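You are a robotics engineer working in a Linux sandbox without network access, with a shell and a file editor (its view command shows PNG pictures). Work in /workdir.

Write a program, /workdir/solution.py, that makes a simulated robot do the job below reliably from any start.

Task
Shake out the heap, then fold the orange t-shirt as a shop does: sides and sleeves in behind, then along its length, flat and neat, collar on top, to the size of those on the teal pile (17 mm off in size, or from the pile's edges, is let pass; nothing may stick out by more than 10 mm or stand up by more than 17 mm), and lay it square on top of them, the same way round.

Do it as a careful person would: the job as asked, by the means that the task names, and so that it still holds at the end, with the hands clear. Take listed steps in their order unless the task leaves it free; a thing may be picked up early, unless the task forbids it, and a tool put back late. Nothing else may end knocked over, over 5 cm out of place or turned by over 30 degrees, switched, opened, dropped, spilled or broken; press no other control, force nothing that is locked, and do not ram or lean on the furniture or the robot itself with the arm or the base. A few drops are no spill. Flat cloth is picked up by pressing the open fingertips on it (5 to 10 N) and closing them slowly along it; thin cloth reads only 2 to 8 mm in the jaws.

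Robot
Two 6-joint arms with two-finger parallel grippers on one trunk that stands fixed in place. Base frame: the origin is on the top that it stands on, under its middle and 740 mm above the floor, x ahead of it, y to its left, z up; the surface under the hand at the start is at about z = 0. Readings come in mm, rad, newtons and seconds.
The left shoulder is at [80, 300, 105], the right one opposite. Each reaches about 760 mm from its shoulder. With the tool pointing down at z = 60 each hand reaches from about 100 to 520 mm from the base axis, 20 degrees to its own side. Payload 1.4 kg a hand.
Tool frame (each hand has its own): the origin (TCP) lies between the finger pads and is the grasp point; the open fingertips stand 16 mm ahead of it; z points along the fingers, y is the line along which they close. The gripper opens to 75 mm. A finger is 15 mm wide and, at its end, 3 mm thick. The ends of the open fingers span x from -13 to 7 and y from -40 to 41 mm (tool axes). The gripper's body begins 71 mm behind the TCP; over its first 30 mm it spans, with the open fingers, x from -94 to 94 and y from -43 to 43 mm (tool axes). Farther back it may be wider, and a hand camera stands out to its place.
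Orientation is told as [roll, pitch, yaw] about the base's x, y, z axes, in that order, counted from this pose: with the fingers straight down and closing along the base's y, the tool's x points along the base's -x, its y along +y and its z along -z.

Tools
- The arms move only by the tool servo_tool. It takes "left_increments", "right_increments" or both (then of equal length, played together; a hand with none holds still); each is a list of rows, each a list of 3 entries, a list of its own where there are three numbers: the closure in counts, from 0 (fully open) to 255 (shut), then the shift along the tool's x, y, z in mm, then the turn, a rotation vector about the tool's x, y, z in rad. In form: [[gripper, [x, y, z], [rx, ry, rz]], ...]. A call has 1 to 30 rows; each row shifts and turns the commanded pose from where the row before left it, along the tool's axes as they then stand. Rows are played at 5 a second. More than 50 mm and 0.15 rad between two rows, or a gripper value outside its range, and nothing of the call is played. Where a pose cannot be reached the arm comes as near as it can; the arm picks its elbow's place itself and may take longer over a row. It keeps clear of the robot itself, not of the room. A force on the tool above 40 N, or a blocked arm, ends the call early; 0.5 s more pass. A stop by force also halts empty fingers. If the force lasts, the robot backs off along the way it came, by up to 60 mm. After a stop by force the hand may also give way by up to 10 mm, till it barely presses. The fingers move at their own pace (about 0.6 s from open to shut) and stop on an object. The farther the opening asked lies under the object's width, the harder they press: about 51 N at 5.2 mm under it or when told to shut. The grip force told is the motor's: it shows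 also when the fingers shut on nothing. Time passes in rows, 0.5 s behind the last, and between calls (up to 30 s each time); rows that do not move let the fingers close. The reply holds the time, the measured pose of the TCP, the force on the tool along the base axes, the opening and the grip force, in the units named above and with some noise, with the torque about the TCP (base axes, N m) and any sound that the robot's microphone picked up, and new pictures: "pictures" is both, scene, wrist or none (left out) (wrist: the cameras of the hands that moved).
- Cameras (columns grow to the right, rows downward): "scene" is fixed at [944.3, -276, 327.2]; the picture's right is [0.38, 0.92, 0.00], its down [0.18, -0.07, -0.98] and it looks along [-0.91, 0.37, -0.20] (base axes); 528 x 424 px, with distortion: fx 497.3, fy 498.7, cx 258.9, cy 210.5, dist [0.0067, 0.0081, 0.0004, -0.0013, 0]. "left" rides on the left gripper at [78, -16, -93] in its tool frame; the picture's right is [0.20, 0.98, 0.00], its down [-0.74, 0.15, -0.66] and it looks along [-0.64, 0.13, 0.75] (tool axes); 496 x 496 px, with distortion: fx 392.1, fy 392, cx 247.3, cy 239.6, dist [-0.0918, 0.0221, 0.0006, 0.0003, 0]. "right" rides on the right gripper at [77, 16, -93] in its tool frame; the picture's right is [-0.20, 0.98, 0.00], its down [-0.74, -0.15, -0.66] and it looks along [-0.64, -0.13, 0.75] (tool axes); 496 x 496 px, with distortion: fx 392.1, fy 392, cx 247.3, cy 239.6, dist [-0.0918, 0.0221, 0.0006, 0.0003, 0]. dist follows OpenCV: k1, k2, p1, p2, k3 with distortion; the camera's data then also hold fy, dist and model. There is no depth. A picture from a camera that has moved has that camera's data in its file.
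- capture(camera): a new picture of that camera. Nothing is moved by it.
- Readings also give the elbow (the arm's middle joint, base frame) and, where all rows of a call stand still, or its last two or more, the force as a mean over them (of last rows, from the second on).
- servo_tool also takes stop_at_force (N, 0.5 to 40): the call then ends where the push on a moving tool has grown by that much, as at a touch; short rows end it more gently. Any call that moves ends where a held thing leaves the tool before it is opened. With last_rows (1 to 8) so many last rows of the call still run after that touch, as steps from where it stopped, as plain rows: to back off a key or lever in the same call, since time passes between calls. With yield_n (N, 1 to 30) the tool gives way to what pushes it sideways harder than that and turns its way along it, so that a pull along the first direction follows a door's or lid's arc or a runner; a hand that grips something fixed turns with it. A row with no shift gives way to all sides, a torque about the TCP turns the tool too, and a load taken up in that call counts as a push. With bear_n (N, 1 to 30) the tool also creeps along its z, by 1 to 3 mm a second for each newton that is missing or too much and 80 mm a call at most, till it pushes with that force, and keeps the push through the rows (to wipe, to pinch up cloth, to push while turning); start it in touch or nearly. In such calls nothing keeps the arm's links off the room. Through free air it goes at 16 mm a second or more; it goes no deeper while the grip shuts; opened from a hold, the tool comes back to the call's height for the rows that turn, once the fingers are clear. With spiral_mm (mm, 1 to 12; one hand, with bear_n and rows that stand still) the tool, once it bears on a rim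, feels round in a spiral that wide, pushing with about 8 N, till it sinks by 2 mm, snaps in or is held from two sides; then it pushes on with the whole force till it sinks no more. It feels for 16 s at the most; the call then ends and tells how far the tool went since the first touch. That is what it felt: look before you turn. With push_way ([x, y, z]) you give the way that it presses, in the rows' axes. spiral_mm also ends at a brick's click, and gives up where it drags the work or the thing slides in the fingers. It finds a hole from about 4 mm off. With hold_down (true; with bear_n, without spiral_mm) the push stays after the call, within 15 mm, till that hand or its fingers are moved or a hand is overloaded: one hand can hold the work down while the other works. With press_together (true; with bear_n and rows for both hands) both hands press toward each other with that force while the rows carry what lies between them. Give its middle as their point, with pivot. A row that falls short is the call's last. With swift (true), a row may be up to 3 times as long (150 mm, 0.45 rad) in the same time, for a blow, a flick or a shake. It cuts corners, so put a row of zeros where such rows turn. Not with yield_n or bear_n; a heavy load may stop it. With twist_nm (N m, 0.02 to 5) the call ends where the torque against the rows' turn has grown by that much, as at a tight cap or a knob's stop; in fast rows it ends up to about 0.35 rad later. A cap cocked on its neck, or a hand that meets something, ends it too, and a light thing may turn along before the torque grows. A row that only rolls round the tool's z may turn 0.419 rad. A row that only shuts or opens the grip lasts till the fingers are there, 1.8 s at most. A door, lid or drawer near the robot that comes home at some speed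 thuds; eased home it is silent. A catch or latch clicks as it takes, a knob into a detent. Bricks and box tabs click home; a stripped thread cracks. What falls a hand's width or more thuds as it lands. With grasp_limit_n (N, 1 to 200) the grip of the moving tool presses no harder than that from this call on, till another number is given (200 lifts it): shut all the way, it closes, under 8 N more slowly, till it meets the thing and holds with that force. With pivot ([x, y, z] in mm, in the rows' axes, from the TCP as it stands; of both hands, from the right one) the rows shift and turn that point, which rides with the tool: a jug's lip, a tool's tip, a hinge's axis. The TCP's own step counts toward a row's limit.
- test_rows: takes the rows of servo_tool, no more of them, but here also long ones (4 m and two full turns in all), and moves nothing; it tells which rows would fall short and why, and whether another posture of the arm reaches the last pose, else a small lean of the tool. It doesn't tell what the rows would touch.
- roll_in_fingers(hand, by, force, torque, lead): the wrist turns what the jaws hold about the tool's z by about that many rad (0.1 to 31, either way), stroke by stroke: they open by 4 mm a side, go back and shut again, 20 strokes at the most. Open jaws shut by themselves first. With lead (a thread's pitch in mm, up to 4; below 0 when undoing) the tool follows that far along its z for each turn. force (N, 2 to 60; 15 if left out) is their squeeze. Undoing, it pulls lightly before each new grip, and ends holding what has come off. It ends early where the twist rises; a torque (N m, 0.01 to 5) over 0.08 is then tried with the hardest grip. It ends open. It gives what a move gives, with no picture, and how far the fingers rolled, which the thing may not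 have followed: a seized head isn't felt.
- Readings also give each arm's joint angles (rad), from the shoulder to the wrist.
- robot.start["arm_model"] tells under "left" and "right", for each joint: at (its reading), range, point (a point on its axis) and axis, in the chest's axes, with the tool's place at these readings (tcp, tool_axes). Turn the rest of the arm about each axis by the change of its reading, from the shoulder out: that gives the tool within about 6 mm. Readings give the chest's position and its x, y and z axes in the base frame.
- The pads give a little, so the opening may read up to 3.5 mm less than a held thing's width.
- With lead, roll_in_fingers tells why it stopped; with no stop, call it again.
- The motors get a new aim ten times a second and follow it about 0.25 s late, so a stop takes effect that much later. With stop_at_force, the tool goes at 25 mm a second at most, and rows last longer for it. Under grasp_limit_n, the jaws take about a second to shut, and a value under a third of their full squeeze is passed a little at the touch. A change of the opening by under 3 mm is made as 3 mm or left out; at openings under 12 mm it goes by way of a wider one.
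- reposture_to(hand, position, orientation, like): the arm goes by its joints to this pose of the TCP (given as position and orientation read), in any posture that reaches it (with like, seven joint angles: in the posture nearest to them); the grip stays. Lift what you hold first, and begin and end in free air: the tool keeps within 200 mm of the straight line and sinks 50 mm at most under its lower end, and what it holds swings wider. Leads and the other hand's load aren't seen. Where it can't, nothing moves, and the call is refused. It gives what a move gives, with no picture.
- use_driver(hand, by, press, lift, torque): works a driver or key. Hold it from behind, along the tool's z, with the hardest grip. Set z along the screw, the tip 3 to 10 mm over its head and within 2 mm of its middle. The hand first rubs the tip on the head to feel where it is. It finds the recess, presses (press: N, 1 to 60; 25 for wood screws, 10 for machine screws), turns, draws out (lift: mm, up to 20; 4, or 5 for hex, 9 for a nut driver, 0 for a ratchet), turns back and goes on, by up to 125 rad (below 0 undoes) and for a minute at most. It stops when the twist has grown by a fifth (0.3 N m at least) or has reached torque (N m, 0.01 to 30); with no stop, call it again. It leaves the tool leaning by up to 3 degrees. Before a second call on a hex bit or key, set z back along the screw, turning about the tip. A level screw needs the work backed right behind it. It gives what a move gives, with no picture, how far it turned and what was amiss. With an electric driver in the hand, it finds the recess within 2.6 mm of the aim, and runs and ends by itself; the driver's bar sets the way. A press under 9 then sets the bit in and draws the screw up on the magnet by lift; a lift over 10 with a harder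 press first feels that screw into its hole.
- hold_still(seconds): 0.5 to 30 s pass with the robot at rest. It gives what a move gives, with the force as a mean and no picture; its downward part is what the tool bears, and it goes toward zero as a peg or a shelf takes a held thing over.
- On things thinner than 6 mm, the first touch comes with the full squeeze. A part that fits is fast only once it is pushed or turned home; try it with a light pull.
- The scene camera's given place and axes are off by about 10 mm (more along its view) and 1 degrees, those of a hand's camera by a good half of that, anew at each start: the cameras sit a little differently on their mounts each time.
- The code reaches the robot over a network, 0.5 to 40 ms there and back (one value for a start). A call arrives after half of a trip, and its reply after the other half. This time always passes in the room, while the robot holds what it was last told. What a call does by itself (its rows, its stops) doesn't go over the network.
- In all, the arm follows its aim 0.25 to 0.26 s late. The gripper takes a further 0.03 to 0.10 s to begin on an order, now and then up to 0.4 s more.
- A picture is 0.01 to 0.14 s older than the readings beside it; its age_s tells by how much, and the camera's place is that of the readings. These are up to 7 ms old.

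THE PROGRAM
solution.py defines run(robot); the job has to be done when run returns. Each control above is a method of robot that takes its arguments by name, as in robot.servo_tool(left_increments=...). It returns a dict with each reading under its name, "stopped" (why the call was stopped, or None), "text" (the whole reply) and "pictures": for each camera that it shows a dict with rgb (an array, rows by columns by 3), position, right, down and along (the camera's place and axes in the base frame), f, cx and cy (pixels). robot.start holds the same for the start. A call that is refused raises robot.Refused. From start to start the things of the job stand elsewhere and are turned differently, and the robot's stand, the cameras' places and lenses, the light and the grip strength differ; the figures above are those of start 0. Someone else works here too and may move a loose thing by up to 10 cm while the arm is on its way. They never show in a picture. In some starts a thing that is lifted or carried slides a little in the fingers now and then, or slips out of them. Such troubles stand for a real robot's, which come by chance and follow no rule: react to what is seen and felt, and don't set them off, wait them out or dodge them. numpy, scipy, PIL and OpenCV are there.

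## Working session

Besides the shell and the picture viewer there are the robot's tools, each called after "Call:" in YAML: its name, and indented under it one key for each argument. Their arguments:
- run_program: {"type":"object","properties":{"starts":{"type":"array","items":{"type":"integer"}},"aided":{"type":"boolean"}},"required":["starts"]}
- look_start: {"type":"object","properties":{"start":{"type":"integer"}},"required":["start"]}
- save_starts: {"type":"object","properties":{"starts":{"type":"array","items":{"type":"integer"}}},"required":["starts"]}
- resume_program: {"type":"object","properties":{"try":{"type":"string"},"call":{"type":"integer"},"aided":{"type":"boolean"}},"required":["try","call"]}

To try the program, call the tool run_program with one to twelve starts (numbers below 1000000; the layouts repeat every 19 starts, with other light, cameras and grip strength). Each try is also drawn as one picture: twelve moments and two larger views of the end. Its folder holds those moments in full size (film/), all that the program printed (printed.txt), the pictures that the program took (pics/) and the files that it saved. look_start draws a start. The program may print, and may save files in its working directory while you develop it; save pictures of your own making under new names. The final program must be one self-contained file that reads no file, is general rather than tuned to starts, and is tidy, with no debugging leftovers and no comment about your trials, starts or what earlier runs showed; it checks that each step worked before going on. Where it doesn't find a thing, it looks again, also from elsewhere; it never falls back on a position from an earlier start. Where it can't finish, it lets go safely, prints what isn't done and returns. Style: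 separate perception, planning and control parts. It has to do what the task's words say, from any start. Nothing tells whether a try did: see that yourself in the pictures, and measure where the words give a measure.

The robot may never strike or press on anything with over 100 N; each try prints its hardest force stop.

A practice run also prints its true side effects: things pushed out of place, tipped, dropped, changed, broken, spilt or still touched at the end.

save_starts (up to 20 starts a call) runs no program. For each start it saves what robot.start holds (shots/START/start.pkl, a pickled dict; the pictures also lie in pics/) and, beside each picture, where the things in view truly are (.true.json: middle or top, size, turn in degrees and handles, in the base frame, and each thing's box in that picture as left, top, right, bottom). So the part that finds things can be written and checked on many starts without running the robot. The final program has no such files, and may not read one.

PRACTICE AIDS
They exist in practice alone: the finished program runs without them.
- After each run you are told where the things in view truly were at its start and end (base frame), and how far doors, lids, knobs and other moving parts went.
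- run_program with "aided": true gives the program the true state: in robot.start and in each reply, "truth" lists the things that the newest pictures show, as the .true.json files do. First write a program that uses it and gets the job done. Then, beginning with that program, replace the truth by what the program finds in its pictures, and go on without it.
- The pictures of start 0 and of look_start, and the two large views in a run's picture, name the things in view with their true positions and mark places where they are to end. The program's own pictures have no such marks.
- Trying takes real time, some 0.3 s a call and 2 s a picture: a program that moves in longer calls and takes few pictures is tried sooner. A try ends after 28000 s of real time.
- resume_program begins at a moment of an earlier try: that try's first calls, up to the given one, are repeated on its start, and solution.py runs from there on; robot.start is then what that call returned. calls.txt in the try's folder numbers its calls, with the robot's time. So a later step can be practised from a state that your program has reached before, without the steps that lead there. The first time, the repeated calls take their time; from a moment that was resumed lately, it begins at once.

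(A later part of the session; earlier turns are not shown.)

```bash
cd /workdir && cat src/b2_plan.py src/b3_moves.py
```

```text
# ---------------------------------------------------------------- planning: postures

TOOL_X, TOOL_Y, TOOL_Z = np.eye(3)


@dataclass
class Goal:
    """A place for the fingertips, and wishes: (tool axis, way it should point, weight in mm per rad)."""
    tip: np.ndarray
    wishes: list
    opening: float = 0.0
    firm: tuple = (5.0, 5.0, 5.0)

    def shifted(self, offset):
        return replace(self, tip=self.tip + offset)

    def flipped(self):
        """The same goal with the two fingers changed over."""
        return replace(self, wishes=[(axis * [-1, -1, 1], way, weight) for axis, way, weight in self.wishes])


class Body:
    """An arm at given readings as a set of balls, with how the joints move them."""
    HAND = np.array([[-44, 0, -140], [-44, 0, -90], [-60, 22, -85], [-60, -22, -85], [-20, 0, -35],
                     [30, 0, -110], [78, 0, -93], [0, 0, 5]], float)
    RADII = np.array([45, 45, 65, 54, 36, 36, 40, 50, 40, 40, 40, 45, 45, 45, 45, 35, 35, 22, 15, 30, 12.0])
    MOVED = np.arange(6) < np.array([0, 0, 0, 1, 2, 2, 2, 2, 3, 3, 3, 3, 4] + [6] * 8)[:, None]
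    BASE, WRIST = slice(0, 7), slice(12, None)

    def __init__(self, arm, q):
        tcp, tool, points, axes = chain = arm.chain(q)
        rotation, shift = arm.correction(arm.posture(q, chain))
        self.tip, self.tool = rotation @ (tcp + tool @ TIP) + shift, rotation @ tool
        foot, forearm = lifted(arm.foot, 0), points[3] - points[2]
        share = np.array([[0.25], [0.5], [0.75], [1.0]])
        self.balls = np.vstack([foot + [[0, -70, 0], [0, 70, 0], [0, 0, 35]], points[1],
                                points[1] + share * (points[2] - points[1]),
                                points[2] + share * forearm + (1 - share) * 55 * unit(cross(forearm, axes[2])),
                                points[4], tcp + self.HAND @ tool.T])
        self.heights = self.balls @ rotation[2] + shift[2]
        self.motion = cross(axes, self.balls[:, None] - points) * self.MOVED[..., None]
        self.tip_motion, self.axes = cross(axes, self.tip - points), axes


class Postures:
    """Finds joint readings that meet goals and keep clear of the robot, the table and the pile."""
    POLE = np.array([[14 - 0.084 * z, 0, z, 30] for z in range(0, 560, 40)])
    ARM_GAP, TABLE_GAP, JOINT_GAP = 38.0, 6.0, 0.1
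    REACH = 120.0, 800.0

    def __init__(self, arms, body_gap=18.0):
        self.arms, self.body_gap, self.obstacles = arms, body_gap, np.zeros((0, 4))

    def terms(self, q, bodies, goals):
        """Weighted misfits and their slopes by both arms' joints; the hard ones and the soft ones."""
        hard, soft = [], []

        def add(kind, misfit, weight, **slopes_by_hand):
            slope = np.zeros((len(misfit), 12))
            for name, block in slopes_by_hand.items():
                slope[:, 6 * HANDS.index(name):][:, :6] = block
            kind.append(weight * np.c_[misfit, slope])

        def too_near(first, radii, second, gap):
            offset = first[:, None] - second[:, :3]
            distance = np.linalg.norm(offset, axis=2)
            short = distance - radii[:, None] - second[:, 3] - gap
            i, j = np.nonzero(short < 0)
            return i, j, short[i, j], (offset[i, j] / distance[i, j, None])[:, None]

        for hand, goal in goals.items():
            body, limits = bodies[hand], self.arms[hand].limits
            add(hard, body.tip - goal.tip, np.c_[list(goal.firm)], **{hand: body.tip_motion.T})
            for axis, way, weight in goal.wishes:
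                now = body.tool @ axis
                add(soft, now - way, weight, **{hand: cross(body.axes, now).T})
            over = q[hand] - np.clip(q[hand], limits[:, 0] + self.JOINT_GAP, limits[:, 1] - self.JOINT_GAP)
            add(hard, over, 1500, **{hand: np.diag(over != 0)})
            balls, radii, motion = (part[Body.WRIST] for part in (body.balls, Body.RADII, body.motion))
            i, j, short, way = too_near(balls, radii, np.c_[body.balls, Body.RADII][Body.BASE], self.body_gap)
            add(hard, short, 3, **{hand: ((motion[i] - body.motion[j]) * way).sum(2)})
            i, _, short, way = too_near(body.balls[4:], Body.RADII[4:], self.POLE, self.body_gap)
            add(hard, short, 3, **{hand: (body.motion[4:][i] * way).sum(2)})
            i, _, short, way = too_near(balls[:-1], radii[:-1], self.obstacles, self.TABLE_GAP)
            add(hard, short, 3, **{hand: (motion[i] * way).sum(2)})
            short = (body.heights - Body.RADII)[Body.WRIST][:-1] - self.TABLE_GAP
            add(hard, short[short < 0], 3, **{hand: motion[:-1][short < 0, :, 2]})
        if len(bodies) == 2:
            left, right = bodies["left"], bodies["right"]
            i, j, short, way = too_near(left.balls, Body.RADII, np.c_[right.balls, Body.RADII], self.ARM_GAP)
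            add(hard, short, 3, left=(left.motion[i] * way).sum(2), right=-(right.motion[j] * way).sum(2))
        return np.vstack(hard), np.vstack([np.zeros((0, 13))] + soft)

    def solve(self, goals, start, rounds=25, stay=6.0):
        """Readings near the start that meet the goals, how far they miss (about mm), and the wishes' cost.

        Hands that have a start but no goal stand still and are kept clear of.
        """
        q = {hand: np.array(angles, float) for hand, angles in start.items()}
        free = np.repeat([hand in goals for hand in HANDS], 6)
        bodies = {hand: Body(self.arms[hand], q[hand]) for hand in q}
        best, damping = None, 400.0
        for _ in range(rounds):
            hard, soft = self.terms(q, bodies, goals)
            drift = stay * np.concatenate([q[hand] - start[hand] for hand in HANDS if hand in goals])
            cost = hard[:, 0] @ hard[:, 0] + soft[:, 0] @ soft[:, 0] + drift @ drift
            if best is None or cost < best[0]:
                settled = best is not None and best[0] - cost < 0.01 * cost + 0.02
                best, damping = (cost, q, hard, soft, drift), damping / 3
                if settled:
                    break
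            else:
                damping = damping * 6 + 300
            _, q, hard, soft, drift = best
            terms = np.vstack([hard, soft])
            slope = terms[:, 1:][:, free]
            change = np.zeros(12)
            change[free] = -np.linalg.solve(slope.T @ slope + (damping + stay ** 2) * np.eye(free.sum()),
                                            slope.T @ terms[:, 0] + stay * drift)
            change *= min(1.0, 0.35 / max(np.abs(change).max(), 1e-9))
            q = {hand: angles + change[6 * HANDS.index(hand):][:6] for hand, angles in q.items()}
            bodies = {hand: Body(self.arms[hand], q[hand]) if hand in goals else bodies[hand] for hand in q}
        _, q, hard, soft, _ = best
        return q, np.linalg.norm(hard[:, 0]) / 3, np.linalg.norm(soft[:, 0])

    def cleared(self, hand, q):
        """These readings, changed only as far as it takes to keep the arm clear."""
        goal = Goal(self.arms[hand].true_pose(q)[0], [], firm=(0.1, 0.1, 0.1))
        return self.solve({hand: goal}, {hand: q}, stay=40.0)[0][hand]

    def follow(self, courses, start):
        """Paths along the hands' lists of goals, with the worst miss and the worst cost on the way."""
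        paths, q, miss, cost = {hand: [] for hand in courses}, start, 0.0, 0.0
        for goals in zip(*courses.values()):
            q, this_miss, this_cost = self.solve(dict(zip(courses, goals)), q)
            miss, cost = max(miss, this_miss), max(cost, this_cost)
            for hand, goal in zip(courses, goals):
                paths[hand].append((q[hand], goal.opening))
        return paths, miss, cost

    def search(self, courses, others, limit=300.0):
        """The best way to begin these courses: its cost, its readings, and the hands that do it flipped."""
        options, best = {}, (np.inf, None, ())
        for hand, course in courses.items():
            options[hand] = self.beginnings(hand, course, limit)
            if not options[hand]:
                return best
        for choice in sorted(itertools.product(*options.values()), key=lambda parts: max(p[0] for p in parts)):
            if max(part[0] for part in choice) < best[0]:
                start = {**others, **{hand: part[1] for hand, part in zip(courses, choice)}}
                flipped = [hand for hand, part in zip(courses, choice) if part[2]]
                paths, miss, cost = self.follow({hand: [goal.flipped() if hand in flipped else goal for goal in course]
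                                                 for hand, course in courses.items()}, start)
                if 10 * miss + cost < best[0]:
                    best = 10 * miss + cost, {hand: path[0][0] for hand, path in paths.items()}, flipped
        return best

    def beginnings(self, hand, course, limit):
        """Ways for one hand alone to begin a course: (cost, readings, flipped)."""
        arm, first, found = self.arms[hand], course[0], []
        if not all(self.REACH[0] < np.linalg.norm(goal.tip[:2] - arm.foot) < self.REACH[1] for goal in course):
            return found
        rough = replace(first, wishes=[wish for wish in first.wishes if not wish[0][:2].any()])
        q = self.solve({hand: rough}, {hand: arm.seed(first.tip, 0.0)}, stay=1.0)[0][hand]
        _, tool, _, axes = arm.chain(q)
        for flipped in (False, True):
            goals = [goal.flipped() if flipped else goal for goal in course]
            axis, way, _ = next(wish for wish in goals[0].wishes if not wish[0][2])
            roll = wrap(q[5] + np.arctan2(cross(tool @ axis, way) @ axes[5], (tool @ axis) @ way))
            if abs(roll) < 2.7:
                start, miss, cost = self.solve({hand: goals[0]}, {hand: np.r_[q[:5], roll]}, 40, stay=1.0)
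                if 10 * miss + cost < limit:
                    _, miss, cost = self.follow({hand: goals}, start)
                    found.append((10 * miss + cost, start[hand], flipped))
        return [option for option in found if option[0] < limit]

    def transit(self, ends, start, lowest):
        """Paths through free air to the end readings: evenly by the joints, bent round what is in the way."""
        paths, miss, q = {hand: [] for hand in ends}, 0.0, dict(start)
        count = int(max(np.abs(ends[hand] - start[hand]).max() for hand in ends) / 0.25) + 1
        for left in range(count, 1, -1):
            q.update({hand: q[hand] + (ends[hand] - q[hand]) / left for hand in ends})
            tips = {hand: self.arms[hand].true_pose(q[hand])[0] for hand in ends}
            goals = {hand: Goal(lifted(tip, max(tip[2], lowest)), [], firm=(0.1, 0.1, 5.0 * (tip[2] < lowest) + 0.1))
                     for hand, tip in tips.items()}
            q, this_miss, _ = self.solve(goals, q, stay=40.0)
            miss = max(miss, this_miss)
            for hand in ends:
                paths[hand].append(q[hand])
        return {hand: paths[hand] + [ends[hand]] for hand in ends}, miss


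# ---------------------------------------------------------------- planning: the hands' courses

SIDES = {"left": 1, "right": -1}


@dataclass
class Jaws:
    """A hand at a side edge of a piece of cloth (side: 1 toward +v, -1 toward -v).

    The tips are at u, z, and v out from the middle. The fingers lean from straight down toward
    the middle, and roll about their own axis. They turn toward +u by toe within the plane of
    the pads, and by skew about the vertical. Care tells how closely these angles have to be met,
    and hold how closely the edge that lies in the fingers has to keep its way.
    """
    frame: Frame
    side: int
    u: float
    v: float
    z: float
    lean: float
    roll: float = 0.0
    toe: float = 0.0
    skew: float = 0.0
    opening: float = 0.0
    care: float = 1.0
    hold: float = 0.0

    def goal(self):
        along, across = Frame(self.frame.origin, self.frame.angle + self.side * self.skew).axes
        ahead, inward = lifted(along, 0), lifted(-self.side * across, 0)
        pointing = np.sin(self.lean) * inward - np.cos(self.lean) * UP
        pointing = np.cos(self.toe) * pointing + np.sin(self.toe) * ahead
        closing = np.cos(self.lean) * inward + np.sin(self.lean) * UP
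        closing = -self.side * (np.cos(self.roll) * closing - np.sin(self.roll) * ahead)
        closing = unit(closing - pointing * (closing @ pointing))
        edge = lifted(self.frame.axes[0], 0)
        edge_in_tool = np.array([cross(closing, pointing), closing, pointing]) @ edge
        return Goal(lifted(self.frame.world([self.u, self.side * self.v]), self.z),
                    [(TOOL_Z, pointing, 30 * self.care), (TOOL_Y, closing, 60 * self.care),
                     (edge_in_tool, edge, self.hold)], self.opening)

    def moved(self, out=0.0, up=0.0):
        """Drawn back along the fingers till it is so much farther out, and raised."""
        return replace(self, u=self.u - out * np.tan(self.skew), v=self.v + out, z=self.z + up)

    def opened(self, opening):
        """At another opening, with the lower fingertip in the same place."""
        half = (opening - self.opening) / 2
        return replace(self.moved(-half * np.cos(self.lean) * np.cos(self.skew), half * np.sin(self.lean)),
                       opening=opening)

    def toward(self, other, steps):
        """Even steps from here to another pose."""
        def numbers(jaws, angle):
            return np.r_[jaws.frame.origin, angle, jaws.u, jaws.v, jaws.z,
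                         jaws.lean, jaws.roll, jaws.toe, jaws.skew, jaws.opening, jaws.care, jaws.hold]

        angle = self.frame.angle
        ends = numbers(self, angle), numbers(other, angle + wrap(other.frame.angle - angle))
        return [Jaws(Frame(row[:2], row[2]), self.side, *row[3:]) for row in np.linspace(*ends, steps + 1)[1:]]


def goals_of(poses):
    return {hand: [jaws.goal() for jaws in course] for hand, course in poses.items()}


def upright(tip, across, opening):
    """Fingers straight down, closing along a level line."""
    return Goal(tip, [(TOOL_Y, lifted(across, 0), 150), (TOOL_Z, -UP, 20)], opening)


class SideFold:
    """One side and its sleeve folded in: the hand pinches the cuff and lays it across the back."""
    CUFF = np.array([119.0, 246.8])         # the place on the cuff's edge that is taken
    OUTWARD = unit([0.54, 0.84])
    SLEEVE = np.array([125.0, 225.0])
    SPAN, MARGIN, EASY = 29.0, 4.0, 6.0
    ORDER = (-1, 1)

    def __init__(self, side):
        self.side, mirror = side, np.array([1, side])
        self.line, self.land = (90.0, 14.0) if side == self.ORDER[0] else (85.0, 22.0)
        self.outward, self.sleeve = self.OUTWARD * mirror, self.SLEEVE * mirror
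        self.inner = self.CUFF * mirror - (self.SPAN + self.MARGIN) * self.outward
        self.edge = np.array([self.outward[1], -self.outward[0]])
        self.onward = self.outward * [-1, 1]

    def grip(self, sleeve, share_open):
        """The inner finger stays in its place while the outer one closes on it."""
        middle = sleeve.world(self.inner + self.outward * self.SPAN * share_open / 2)
        return upright(lifted(middle, 2.0), self.outward @ sleeve.axes, self.SPAN * share_open)

    def course(self, shirt, sleeve, tool, start, held, steps):
        """Goals over the shirt for a tool that stands at the start and holds this point of the pattern."""
        end = shirt.world([held[0] - 15, self.side * (2 * self.line + 10) - held[1]])
        first = bearing(self.edge @ sleeve.axes)
        swing = wrap(bearing((self.edge * [1, -1]) @ shirt.axes) - first)
        edge_in_tool, goals = tool.T @ lifted(heading(first), 0), []
        for time in np.linspace(0, 1, steps + 1)[1:]:
            share, rise = (1 - np.cos(np.pi * time)) / 2, np.sin(np.pi * time)
            tip = lifted(start + share * (end - start) + 20 * rise * shirt.axes[0], 4 + (self.land - 4) * time + 50 * rise)
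            pointing = unit(lifted(np.tan(0.7 * time) * self.onward @ shirt.axes, -1))
            goals.append(Goal(tip, [(edge_in_tool, lifted(heading(first + swing * share), 0), 40),
                                    (TOOL_Z, pointing, 20)]))
        return goals

    def outline(self, shirt):
        """The whole move in a few goals."""
        across = lifted(self.outward @ shirt.axes, 0)
        tool = np.c_[cross(across, -UP), across, -UP]
        return [self.grip(shirt, 0.5)] + self.course(shirt, shirt, tool, shirt.world(self.inner), self.inner, 5)

    def plan(self, postures, shirt, limit):
        """The least cost, and the hand that does it at that."""
        return min((postures.search({hand: self.outline(shirt)}, {}, limit)[0], hand) for hand in HANDS)


class CollarFold:
    """The strip folded in half: both hands pinch its shoulders and take them over to the hem."""
    GRIP_U, LEAN, OPENING, MARGIN, BITE = 48.0, 0.5, 36.0, 7.0, 9.0
    HEIGHT, BEYOND, POWER, EASY = 185.0, 30.0, 1.6, 24.0

    def __init__(self, strip):
        self.length = strip.length
        self.open = {hand: Jaws(strip.collar, side, self.GRIP_U, strip.width / 2 + self.MARGIN, 1.0, self.LEAN, np.pi)
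                     .opened(self.OPENING) for hand, side in SIDES.items()}
        self.held = {hand: replace(jaws, v=strip.width / 2 - self.BITE, z=24.0, lean=0.6, opening=0.0)
                     for hand, jaws in self.open.items()}

    def arch(self, steps):
        """Over to the hem, rolling with the cloth."""
        courses = {hand: [] for hand in HANDS}
        for (hand, held), angle in itertools.product(self.held.items(), np.linspace(0, np.pi, steps + 1)[1:]):
            shape, foot = (2.0, held.z) if angle < np.pi / 2 else (self.POWER, 26.0)
            way = heading(angle) / np.linalg.norm(heading(angle), shape)
            courses[hand].append(replace(
                held, u=held.u + (self.length + self.BEYOND - 2 * held.u) * (1 - way[0]) / 2,
                z=foot + (self.HEIGHT - foot) * way[1], lean=np.interp(angle, [0, 1.57, 3.14], [held.lean, 1.2, 1.15]),
                roll=np.interp(angle, [0, 1.57, 2.3, 3.14], [np.pi, 1.57, 1.1, 0.1])))
        return courses

    def outline(self):
        arch = self.arch(8)
        return goals_of({hand: [self.open[hand], self.held[hand]] + arch[hand] for hand in HANDS})


class Carry:
    """The packet taken by the middle of its sides and carried slack, so that it hangs as a stiff trough."""
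    LEAN, OPENING, GAP, BITE, CREEP = 1.25, 54.0, 12.0, 22.0, 3.0
    GRIP_U, SLACK, HEIGHT, HOLD, EASY = -6.0, 20.0, 140.0, 150.0, 25.0
    LEAD = np.array([6.0, -3.0])            # the packet settles short of where the hands lay it
    TOES = np.arange(-0.6, 0.85, 0.2)

    def __init__(self, arms, packet, pile, toes):
        self.arms, half = arms, packet.width / 2
        self.edge = {hand: Jaws(packet.frame, SIDES[hand], self.GRIP_U - self.BITE * np.tan(toe), half, 1.0, self.LEAN, skew=toe)
                     for hand, toe in toes.items()}
        self.held = {hand: edge.moved(-self.BITE, 22.0) for hand, edge in self.edge.items()}
        self.square = {hand: Jaws(pile.frame.at(self.LEAD), SIDES[hand], self.GRIP_U, half - self.BITE, PILE_TOP + 18, 1.2,
                                  toe=toe, care=0.5, hold=self.HOLD) for hand, toe in toes.items()}
        self.laid = self.within_reach(self.square)

    @classmethod
    def best_toes(cls, postures, packet, pile):
        """How each hand best stands at its side of the pile: as nearly square as its arm allows."""
        def cost(toes):
            return sum(10 * abs(toe) for toe in toes.values()), postures.search(cls(postures.arms, packet, pile, toes).outline(), {})[0]

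        alone = [{toe: cost({hand: toe}) for toe in cls.TOES} for hand in HANDS]
        least = {pair: alone[0][pair[0]][0] + alone[1][pair[1]][0] + max(alone[0][pair[0]][1], alone[1][pair[1]][1])
                 for pair in itertools.product(cls.TOES, repeat=2)}
        lowest, best = np.inf, None
        for pair in sorted(least, key=least.get)[:40]:
            if least[pair] < lowest:
                total = sum(cost(dict(zip(HANDS, pair))))
                if total < lowest:
                    lowest, best = total, dict(zip(HANDS, pair))
        return best

    def within_reach(self, poses):
        """These poses, shifted together as far as it takes for both arms to reach them."""
        shift = sum(self.arms[hand].overreach(jaws.goal().tip) for hand, jaws in poses.items())
        return {hand: replace(jaws, frame=Frame(jaws.frame.origin - shift, jaws.frame.angle)) for hand, jaws in poses.items()}

    def short_hand(self):
        """The hand that can't reach its side of the pile, if there is one."""
        return next((hand for hand, jaws in self.square.items()
                     if np.linalg.norm(self.arms[hand].overreach(jaws.goal().tip)) > 4), None)

    def scooping(self, share_in, up=0.0, share_open=1.0):
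        """The hands on their way in from beside the packet to under it."""
        return {hand: replace(edge.moved(self.GAP - share_in * (self.GAP + self.BITE + self.CREEP), up)
                              .opened(self.OPENING * share_open), care=4 if share_open == 1 else 1)
                for hand, edge in self.edge.items()}

    def slack(self, poses, z):
        return self.within_reach({hand: replace(jaws, z=z, v=jaws.v - self.SLACK, lean=0.8, toe=self.laid[hand].toe,
                                                skew=0.0, care=0.4, hold=self.HOLD) for hand, jaws in poses.items()})

    def outline(self):
        up, over = self.slack(self.held, self.HEIGHT), self.slack(self.laid, self.HEIGHT)
        return goals_of({hand: [self.scooping(0)[hand], self.scooping(1)[hand], up[hand]]
                         + up[hand].toward(over[hand], 4) + [laid, replace(laid.moved(40, 10), hold=0.0)]
                         for hand, laid in self.laid.items()})


@dataclass
class Slide:
    """Cloth pressed and taken along over the table from one frame to another.

    Presses: for each hand, its point and the bearing of its fingers' line, in the cloth's frame.
    """
    start: Frame
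    end: Frame
    presses: dict
    z: float
    opening: float = FULL_OPEN

    @property
    def radius(self):
        return max(130.0, *(np.linalg.norm(point) for point, _ in self.presses.values()))

    def courses(self, steps):
        return {hand: [upright(lifted(frame.world(point), self.z), heading(frame.angle + line), self.opening)
                       for frame in self.start.toward(self.end, steps)] for hand, (point, line) in self.presses.items()}

    def outline(self):
        return self.courses(2 + int(abs(self.end.angle - self.start.angle) / 0.7))


def in_pairs(spots):
    """Each spot on a piece, after its mirror image on the other side."""
    return np.array([[u, side * v] for u, v in spots for side in (-1, 1)])


def pile_as_balls(pile):
    spots = itertools.product(np.linspace(-95, 95, 5), np.linspace(-75, 75, 4))
    return np.array([[*pile.frame.world(spot), PILE_TOP - 25, 30.0] for spot in spots])
```

```bash
cd /workdir && cat src/b4_room.py src/c_control.py
```

```text
# ---------------------------------------------------------------- planning: where the cloth should lie

class Room:
    """Finds places for the cloth: on the table, clear of the robot and the pile, and handy for the arms."""
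    PLATE = np.array([[-40, -98], [40, -98], [40, 0], [40, 98], [-40, 98]])
    OVERHANG, CLEAR = 30.0, 8.0

    def __init__(self, arms, shirt):
        self.postures = Postures(arms, body_gap=30.0)
        pole = Postures.POLE[0, :2] + 45 * heading(np.linspace(-1.5, 1.5, 7)).T
        self.robot = np.vstack([pole] + [arm.foot + self.PLATE for arm in arms.values()])
        self.table = self.taken = np.vstack([self.robot, shirt.world(OUTLINE)])

    def set_pile(self, pile):
        """The table is known to reach all round the robot, the pile and the shirt's first place."""
        corners = pile.frame.world(pile.outline * 1.08)
        self.taken = np.vstack([self.robot, *np.linspace(corners, np.roll(corners, 1, 0), 6)])
        self.table = cv2.convexHull(np.float32(np.vstack([self.table, corners])))[:, 0].astype(float)
        self.postures.obstacles = pile_as_balls(pile)

    def holds(self, frame, outline, clear=CLEAR):
        if nearest_edge(frame.world(outline), self.table)[0].max() > self.OVERHANG:
            return False
        return all(cv2.pointPolygonTest(np.float32(outline), point, True) < -clear
                   for point in frame.local(self.taken).tolist())

    def best_place(self, frame, outline, angles, shifts, strains, limit):
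        """The frame in which the greatest of the strains and the way there are least; None if all pass the limit."""
        corners, middle = frame.world(outline), (outline.min(0) + outline.max(0)) / 2
        places = [Frame(frame.world(middle) + shift, frame.angle + angle).at(-middle)
                  for *shift, angle in itertools.product(shifts, shifts, angles)]
        efforts = np.array([0.15 * np.linalg.norm(place.world(outline) - corners, axis=1).mean() for place in places])
        best, lowest = None, np.inf
        for k in np.argsort(efforts):
            bound = min(limit, lowest - efforts[k] - 3)
            if bound <= 0:
                break
            if self.holds(places[k], outline) and self.holds(frame.toward(places[k], 2)[1], outline, -20.0):
                strain = worst_strain(strains, self.postures, places[k], bound)
                if strain < bound:
                    best, lowest = places[k], strain + efforts[k]
        return best


def side_strain(side):
    """A strain tells how much more a move costs, with the cloth in some frame, than where it is easy."""
    return lambda postures, shirt, limit: SideFold(side).plan(postures, shirt, limit + SideFold.EASY)[0] - SideFold.EASY


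def collar_strain(length, width, middle=0.0):
    def strain(postures, frame, limit):
        outline = CollarFold(Piece(frame.at([middle, 0]), length, width)).outline()
        return postures.search(outline, {}, limit + CollarFold.EASY)[0] - CollarFold.EASY
    return strain


def carry_strain(packet, pile, toes):
    def strain(postures, frame, limit):
        outline = Carry(postures.arms, replace(packet, frame=frame), pile, toes).outline()
        return postures.search(outline, {}, limit + Carry.EASY)[0] - Carry.EASY
    return strain


def tolerant(strain, angle):
    """The strain that is left if the cloth ends up turned by this much either way."""
    def either_way(postures, frame, limit):
        first = strain(postures, frame.at([0, 0], angle), limit)
        return first if first >= limit else max(first, strain(postures, frame.at([0, 0], -angle), limit))
    return either_way


def worst_strain(strains, postures, frame, limit):
    worst = 0.0
    for strain in strains:
        if worst < limit:
            worst = max(worst, strain(postures, frame, limit))
    return worst


def plan_slide(postures, piece, end, z):
    """How a piece is best taken to another frame: pulled by two hands, or else by one that leads it."""
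    start, inner = piece.frame, np.array([piece.length, piece.width]) / 2 - 40
    way = start.toward(end, 2)[1].axes @ (end.origin - start.origin)
    options = []
    if piece.length < 300:                  # the fingers stand on its two ridges, not in the groove between them
        options += [(20 * abs(lag - 0.2), {hand: (np.zeros(2), np.pi / 2 - lag * np.sign(end.angle - start.angle))})
                    for hand in HANDS for lag in (0.0, 0.2, 0.45)]
    else:
        points = [inner * (u, v) for u in (-0.8, -0.3, 0.3, 1) for v in ((-1, 1) if piece.width > 250 else (0,))]
        for pair in itertools.permutations(points, 2):
            if np.linalg.norm(pair[0] - pair[1]) > 200:
                pulled = cv2.convexHull(np.float32([*pair, *(point - 10 * way for point in pair)]))
                pushed = [min(0, cv2.pointPolygonTest(pulled, corner, True)) for corner in piece.outline.tolist()]
                options += [(0.2 * np.linalg.norm(pushed), dict(zip(HANDS, zip(pair, (line, line)))))
                            for line in (0.0, np.pi / 2)]
        moment = (end.angle - start.angle) * (piece.length ** 2 + piece.width ** 2) / 12
        for point in itertools.product(*np.linspace(-inner, inner, 9).T):
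            astray = abs(point[0] * way[1] - point[1] * way[0] - moment) - 0.4 * way @ point
            options += [(170 + 0.5 * astray / max(np.linalg.norm(way), 1.0), {hand: (np.array(point), 0.0)})
                        for hand in HANDS]
    best, lowest = None, np.inf
    for penalty, presses in sorted(options, key=lambda option: option[0]):
        if penalty < lowest:
            slide = Slide(start, end, presses, z)
            cost = postures.search(slide.outline(), {}, 40.0)[0]
            if cost < 40 and cost + penalty < lowest:
                best, lowest = slide, cost + penalty
    return best


# ---------------------------------------------------------------- control

def other_hand(hand):
    return HANDS[hand == HANDS[0]]


def closure(opening):
    return int(np.clip(round(255 * (1 - opening / FULL_OPEN)), 0, 255))


class Driver:
    """Moves the arms along paths given in true coordinates, and keeps what they report.

    A path is a list of (joint readings, opening in mm), one for each row.
    """
    ROW_MM, ROW_RAD = 48.0, 0.145

    def __init__(self, robot):
        self.robot, self.reply = robot, robot.start
        chest = np.array(self.reply["chest position"])
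        self.arms = {hand: Arm(self.reply["arm_model"][hand], chest) for hand in HANDS}
        self.postures, self.aim, self.told = Postures(self.arms), {}, {}
        self.opening = {hand: FULL_OPEN for hand in HANDS}
        for hand in HANDS:
            self.take_up(hand)

    def joints(self, hand):
        return np.array(self.reply[hand + "_joint angles"])[Arm.JOINTS]

    def pose(self, hand):
        return self.arms[hand].true_pose(self.joints(hand))

    def aimed(self, hand):
        return self.arms[hand].true_pose(self.aim[hand])

    def width(self, hand):
        return self.reply[hand + "_gripper_width"]

    def take_up(self, hand):
        """Count the next rows from where the hand stands."""
        self.aim[hand] = self.joints(hand)
        self.told[hand] = self.arms[hand].chain(self.aim[hand])[:2]

    def rows_between(self, hand, first, second, pace=1.0):
        (p0, r0), (p1, r1) = (self.arms[hand].chain(q)[:2] for q in (first, second))
        return max(np.linalg.norm(p1 - p0) / self.ROW_MM, np.linalg.norm(turn_between(r0, r1)) / self.ROW_RAD) / pace

    def play(self, paths, pictures="none", swift=False, **options):
        """Play the hands' paths together. Returns whether they were played to the end as asked."""
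        count = max(len(path) for path in paths.values())
        paths = {hand: path + path[-1:] * (count - len(path)) for hand, path in paths.items()}
        last, steps = {hand: self.aim[hand] for hand in paths}, []
        for k in range(count):
            for parts in itertools.count(1):
                cuts = {hand: np.linspace(last[hand], path[k][0], parts + 1) for hand, path in paths.items()}
                if all(self.rows_between(hand, *pair, 3 if swift else 1) <= 1
                       for hand, cut in cuts.items() for pair in zip(cut, cut[1:])):
                    break
            steps += [{hand: (cuts[hand][part + 1], path[k][1]) for hand, path in paths.items()} for part in range(parts)]
            last = {hand: path[k][0] for hand, path in paths.items()}
        if swift:
            options["swift"] = True
        for first in range(0, len(steps), 30):
            rows = {hand + "_increments": [self.row(hand, *step[hand]) for step in steps[first:first + 30]]
                    for hand in paths}
            self.reply = self.robot.servo_tool(pictures=pictures if first + 30 >= len(steps) else "none",
                                               **rows, **options)
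            short = [hand for hand in paths if hand + " hand out of reach" in self.reply["text"]]
            if short or self.reply["stopped"]:
                for hand in paths if self.reply["stopped"] else short:
                    self.take_up(hand)
                return False
        return True

    def row(self, hand, q, opening):
        (p0, r0), (p1, r1) = self.told[hand], self.arms[hand].chain(q)[:2]
        self.told[hand], self.aim[hand], self.opening[hand] = (p1, r1), q, opening
        return [closure(opening), (r0.T @ (p1 - p0)).tolist(), (r0.T @ turn_between(r0, r1)).tolist()]

    def travel(self, ends, openings=None, lowest=75.0, pictures="none"):
        """Take empty hands through free air to these readings."""
        routes, _ = self.postures.transit(ends, self.aim, lowest)
        count = len(next(iter(routes.values())))
        paths, last = {hand: [] for hand in ends}, dict(self.aim)
        for k in range(count):
            rows = int(max(self.rows_between(hand, last[hand], routes[hand][k], 2) for hand in ends)) + 1
            for hand in ends:
                opening = (openings or self.opening)[hand]
                paths[hand] += [(q, opening) for q in np.linspace(last[hand], routes[hand][k], rows + 1)[1:]]
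                last[hand] = routes[hand][k]
        return self.play({hand: path + path[-1:] * (1 if pictures == "none" else 2) for hand, path in paths.items()},
                         pictures, swift=True)

    def follow(self, courses, pictures="none", **options):
        """Take the hands along lists of goals."""
        paths, miss, _ = self.postures.follow(courses, self.aim)
        return self.play(paths, pictures, **options) and miss < 8

    def straight(self, hand, tip, rows, opening=None):
        """Goals along a straight line, with the tool as it stands."""
        start, tool = self.aimed(hand)
        wishes = [(TOOL_Y, tool[:, 1], 100), (TOOL_Z, tool[:, 2], 30)]
        return [Goal(place, wishes, self.opening[hand] if opening is None else opening)
                for place in np.linspace(start, tip, rows + 1)[1:]]

    def still(self, hand, rows=1, opening=None):
        return [(self.aim[hand], self.opening[hand] if opening is None else opening)] * rows


class Eyes:
    """Aims the hand cameras and takes views."""
    WRISTS = (1.44, 1.2, 1.9), (1.44, 1.94, -1.9)               # rolled either way, the camera looks down
    ASLANT = (1.44, 0.85, 1.9), (1.2, 1.2, 1.9), (1.44, 1.55, 1.9)
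    FREE_RAY = np.array([0.0, -0.25, 1.0])                      # the middle of what the fingers leave free
    PARK = np.array([-0.45, -0.15, 1.6, 1.4, 1.57, 0.0])
    HEIGHT = 410.0

    def __init__(self, driver):
        self.driver, self.mount, self.fingers = driver, {}, {}
        for hand in HANDS:
            place, axes = View(driver.reply["pictures"][hand]).given
            tcp, tool = driver.told[hand]
            self.mount[hand] = tool.T @ (place - tcp) - TIP, tool.T @ axes

    def posture_for(self, hand, target, wrist):
        """Joint readings, with the wrist's as given, from which the hand's camera looks down on the target."""
        arm, (place, axes) = self.driver.arms[hand], self.mount[hand]

        def misfit(q):
            tip, tool = arm.true_pose(np.r_[q, wrist])
            eye, ray = tip + tool @ place, tool @ axes @ self.FREE_RAY
            hit = eye[:2] - ray[:2] * eye[2] / min(ray[2], -0.2)
            return np.r_[hit - target, 2 * (eye[2] - self.HEIGHT), 3000 * (q[1] - np.clip(q[1], -0.42, 0.45))]

        q = np.array([bearing(target - arm.foot) * arm.axes[0, 2] - 0.35 * np.sign(wrist[2]), -0.2, 1.5])
        for _ in range(12):
            residual, jacobian = slopes(misfit, q)
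            q = q - np.clip(np.linalg.lstsq(jacobian, residual, rcond=None)[0], -0.25, 0.25)
        return self.driver.postures.cleared(hand, np.r_[q, wrist])

    def park(self, *hands):
        away = [hand for hand in hands if np.abs(self.driver.aim[hand] - self.PARK).max() > 0.05]
        if away:
            self.driver.travel({hand: self.PARK for hand in away}, dict.fromkeys(away, FULL_OPEN))

    def look_from(self, postures):
        """Move the given hands to these joint readings and take their cameras' views."""
        driver = self.driver
        if not driver.travel(postures, dict.fromkeys(postures, FULL_OPEN), pictures="wrist"):
            driver.play({hand: driver.still(hand, 2, FULL_OPEN) for hand in postures}, "wrist")
        return [self.view(hand) for hand in postures]

    def view(self, hand):
        driver = self.driver
        view = View(driver.reply["pictures"][hand], driver.arms[hand], driver.joints(hand))
        if hand in self.fingers:
            view.labels[self.fingers[hand]] = HIDDEN
        for other in HANDS:
            tcp, _, points, _ = driver.arms[other].chain(driver.joints(other))
            foot = lifted(points[0], 0)
            view.hide_links([foot, *points[1:3]] if other == hand else [foot, *points[1:], tcp])
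        return view

    def look_at(self, hand, target, wrist=WRISTS[0]):
        self.park(other_hand(hand))
        return self.look_from({hand: self.posture_for(hand, np.asarray(target), wrist)})[0]

    def handiest(self, point):
        return min(HANDS, key=lambda hand: abs(np.linalg.norm(point - self.driver.arms[hand].foot) - 390))

    def look_over(self, points):
        """Views of these points, each by the hand that sees it best; the hand that is out begins."""
        order = sorted(HANDS, key=lambda hand: -np.abs(self.driver.aim[hand] - self.PARK).max())
        return [self.look_at(hand, point) for hand in order for point in points if self.handiest(point) == hand]

    def look_round(self, middle):
        """Views of a folded shirt from three sides, and one from over its far end."""
        hand = self.handiest(middle)
        away = unit(middle - self.driver.arms[hand].foot)
        return ([self.look_at(hand, middle + 15 * away, wrist) for wrist in self.ASLANT]
                + [self.look_at(hand, middle + 120 * away)])

    def sweep(self):
        """Views of all the table within reach."""
        def swung(angle):
            return np.r_[angle, -0.2, 1.45, self.WRISTS[0]]

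        self.park(*HANDS)
        views = [view for angle in (-0.9, -0.35, 0.1) for view in self.look_from(dict.fromkeys(HANDS, swung(angle)))]
        for hand in HANDS:
            self.driver.travel({other_hand(hand): swung(-0.6)})
            views += self.look_from({hand: swung(0.6)})
        return views

    def study(self, hand, points):
        """Views of these points from many postures, high and low, from which the arm's errors show."""
        arm, views = self.driver.arms[hand], []
        reach = np.linalg.norm(points - arm.foot, axis=1)
        for wrist in self.WRISTS:
            views += [self.look_at(hand, points[k], wrist) for k in np.argsort(reach * -wrist[2]) if 230 < reach[k] < 700]
        for k in {np.abs(reach - distance).argmin() for distance in (230, 400, 520)}:
            out = unit(points[k] - arm.foot)
            tip = arm.foot + out * np.clip(reach[k] - 40, 220, 500)
            goal = Goal(lifted(tip, 130), [(TOOL_Y, cross(UP, lifted(out, 0)), 50), (TOOL_Z, unit(lifted(0.42 * out, -1)), 50)])
            q, miss, _ = self.driver.postures.solve({hand: goal}, {hand: arm.seed(tip, 0.0)}, stay=1.0)
            if miss < 2 and reach[k] < 640:
                self.park(other_hand(hand))
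                views += self.look_from(q)
        return views

    def learn_fingers(self, views):
        """Blank each hand's own fingers in its views from now on. Returns where their tips show."""
        tips = {}
        for hand in HANDS:
            own = [view for view in views if view.arm is self.driver.arms[hand]]
            mask, tips[hand] = find_fingers(own)
            self.fingers[hand] = grown(mask, 3)
            for view in own:
                view.labels[self.fingers[hand]] = HIDDEN
        return tips
```

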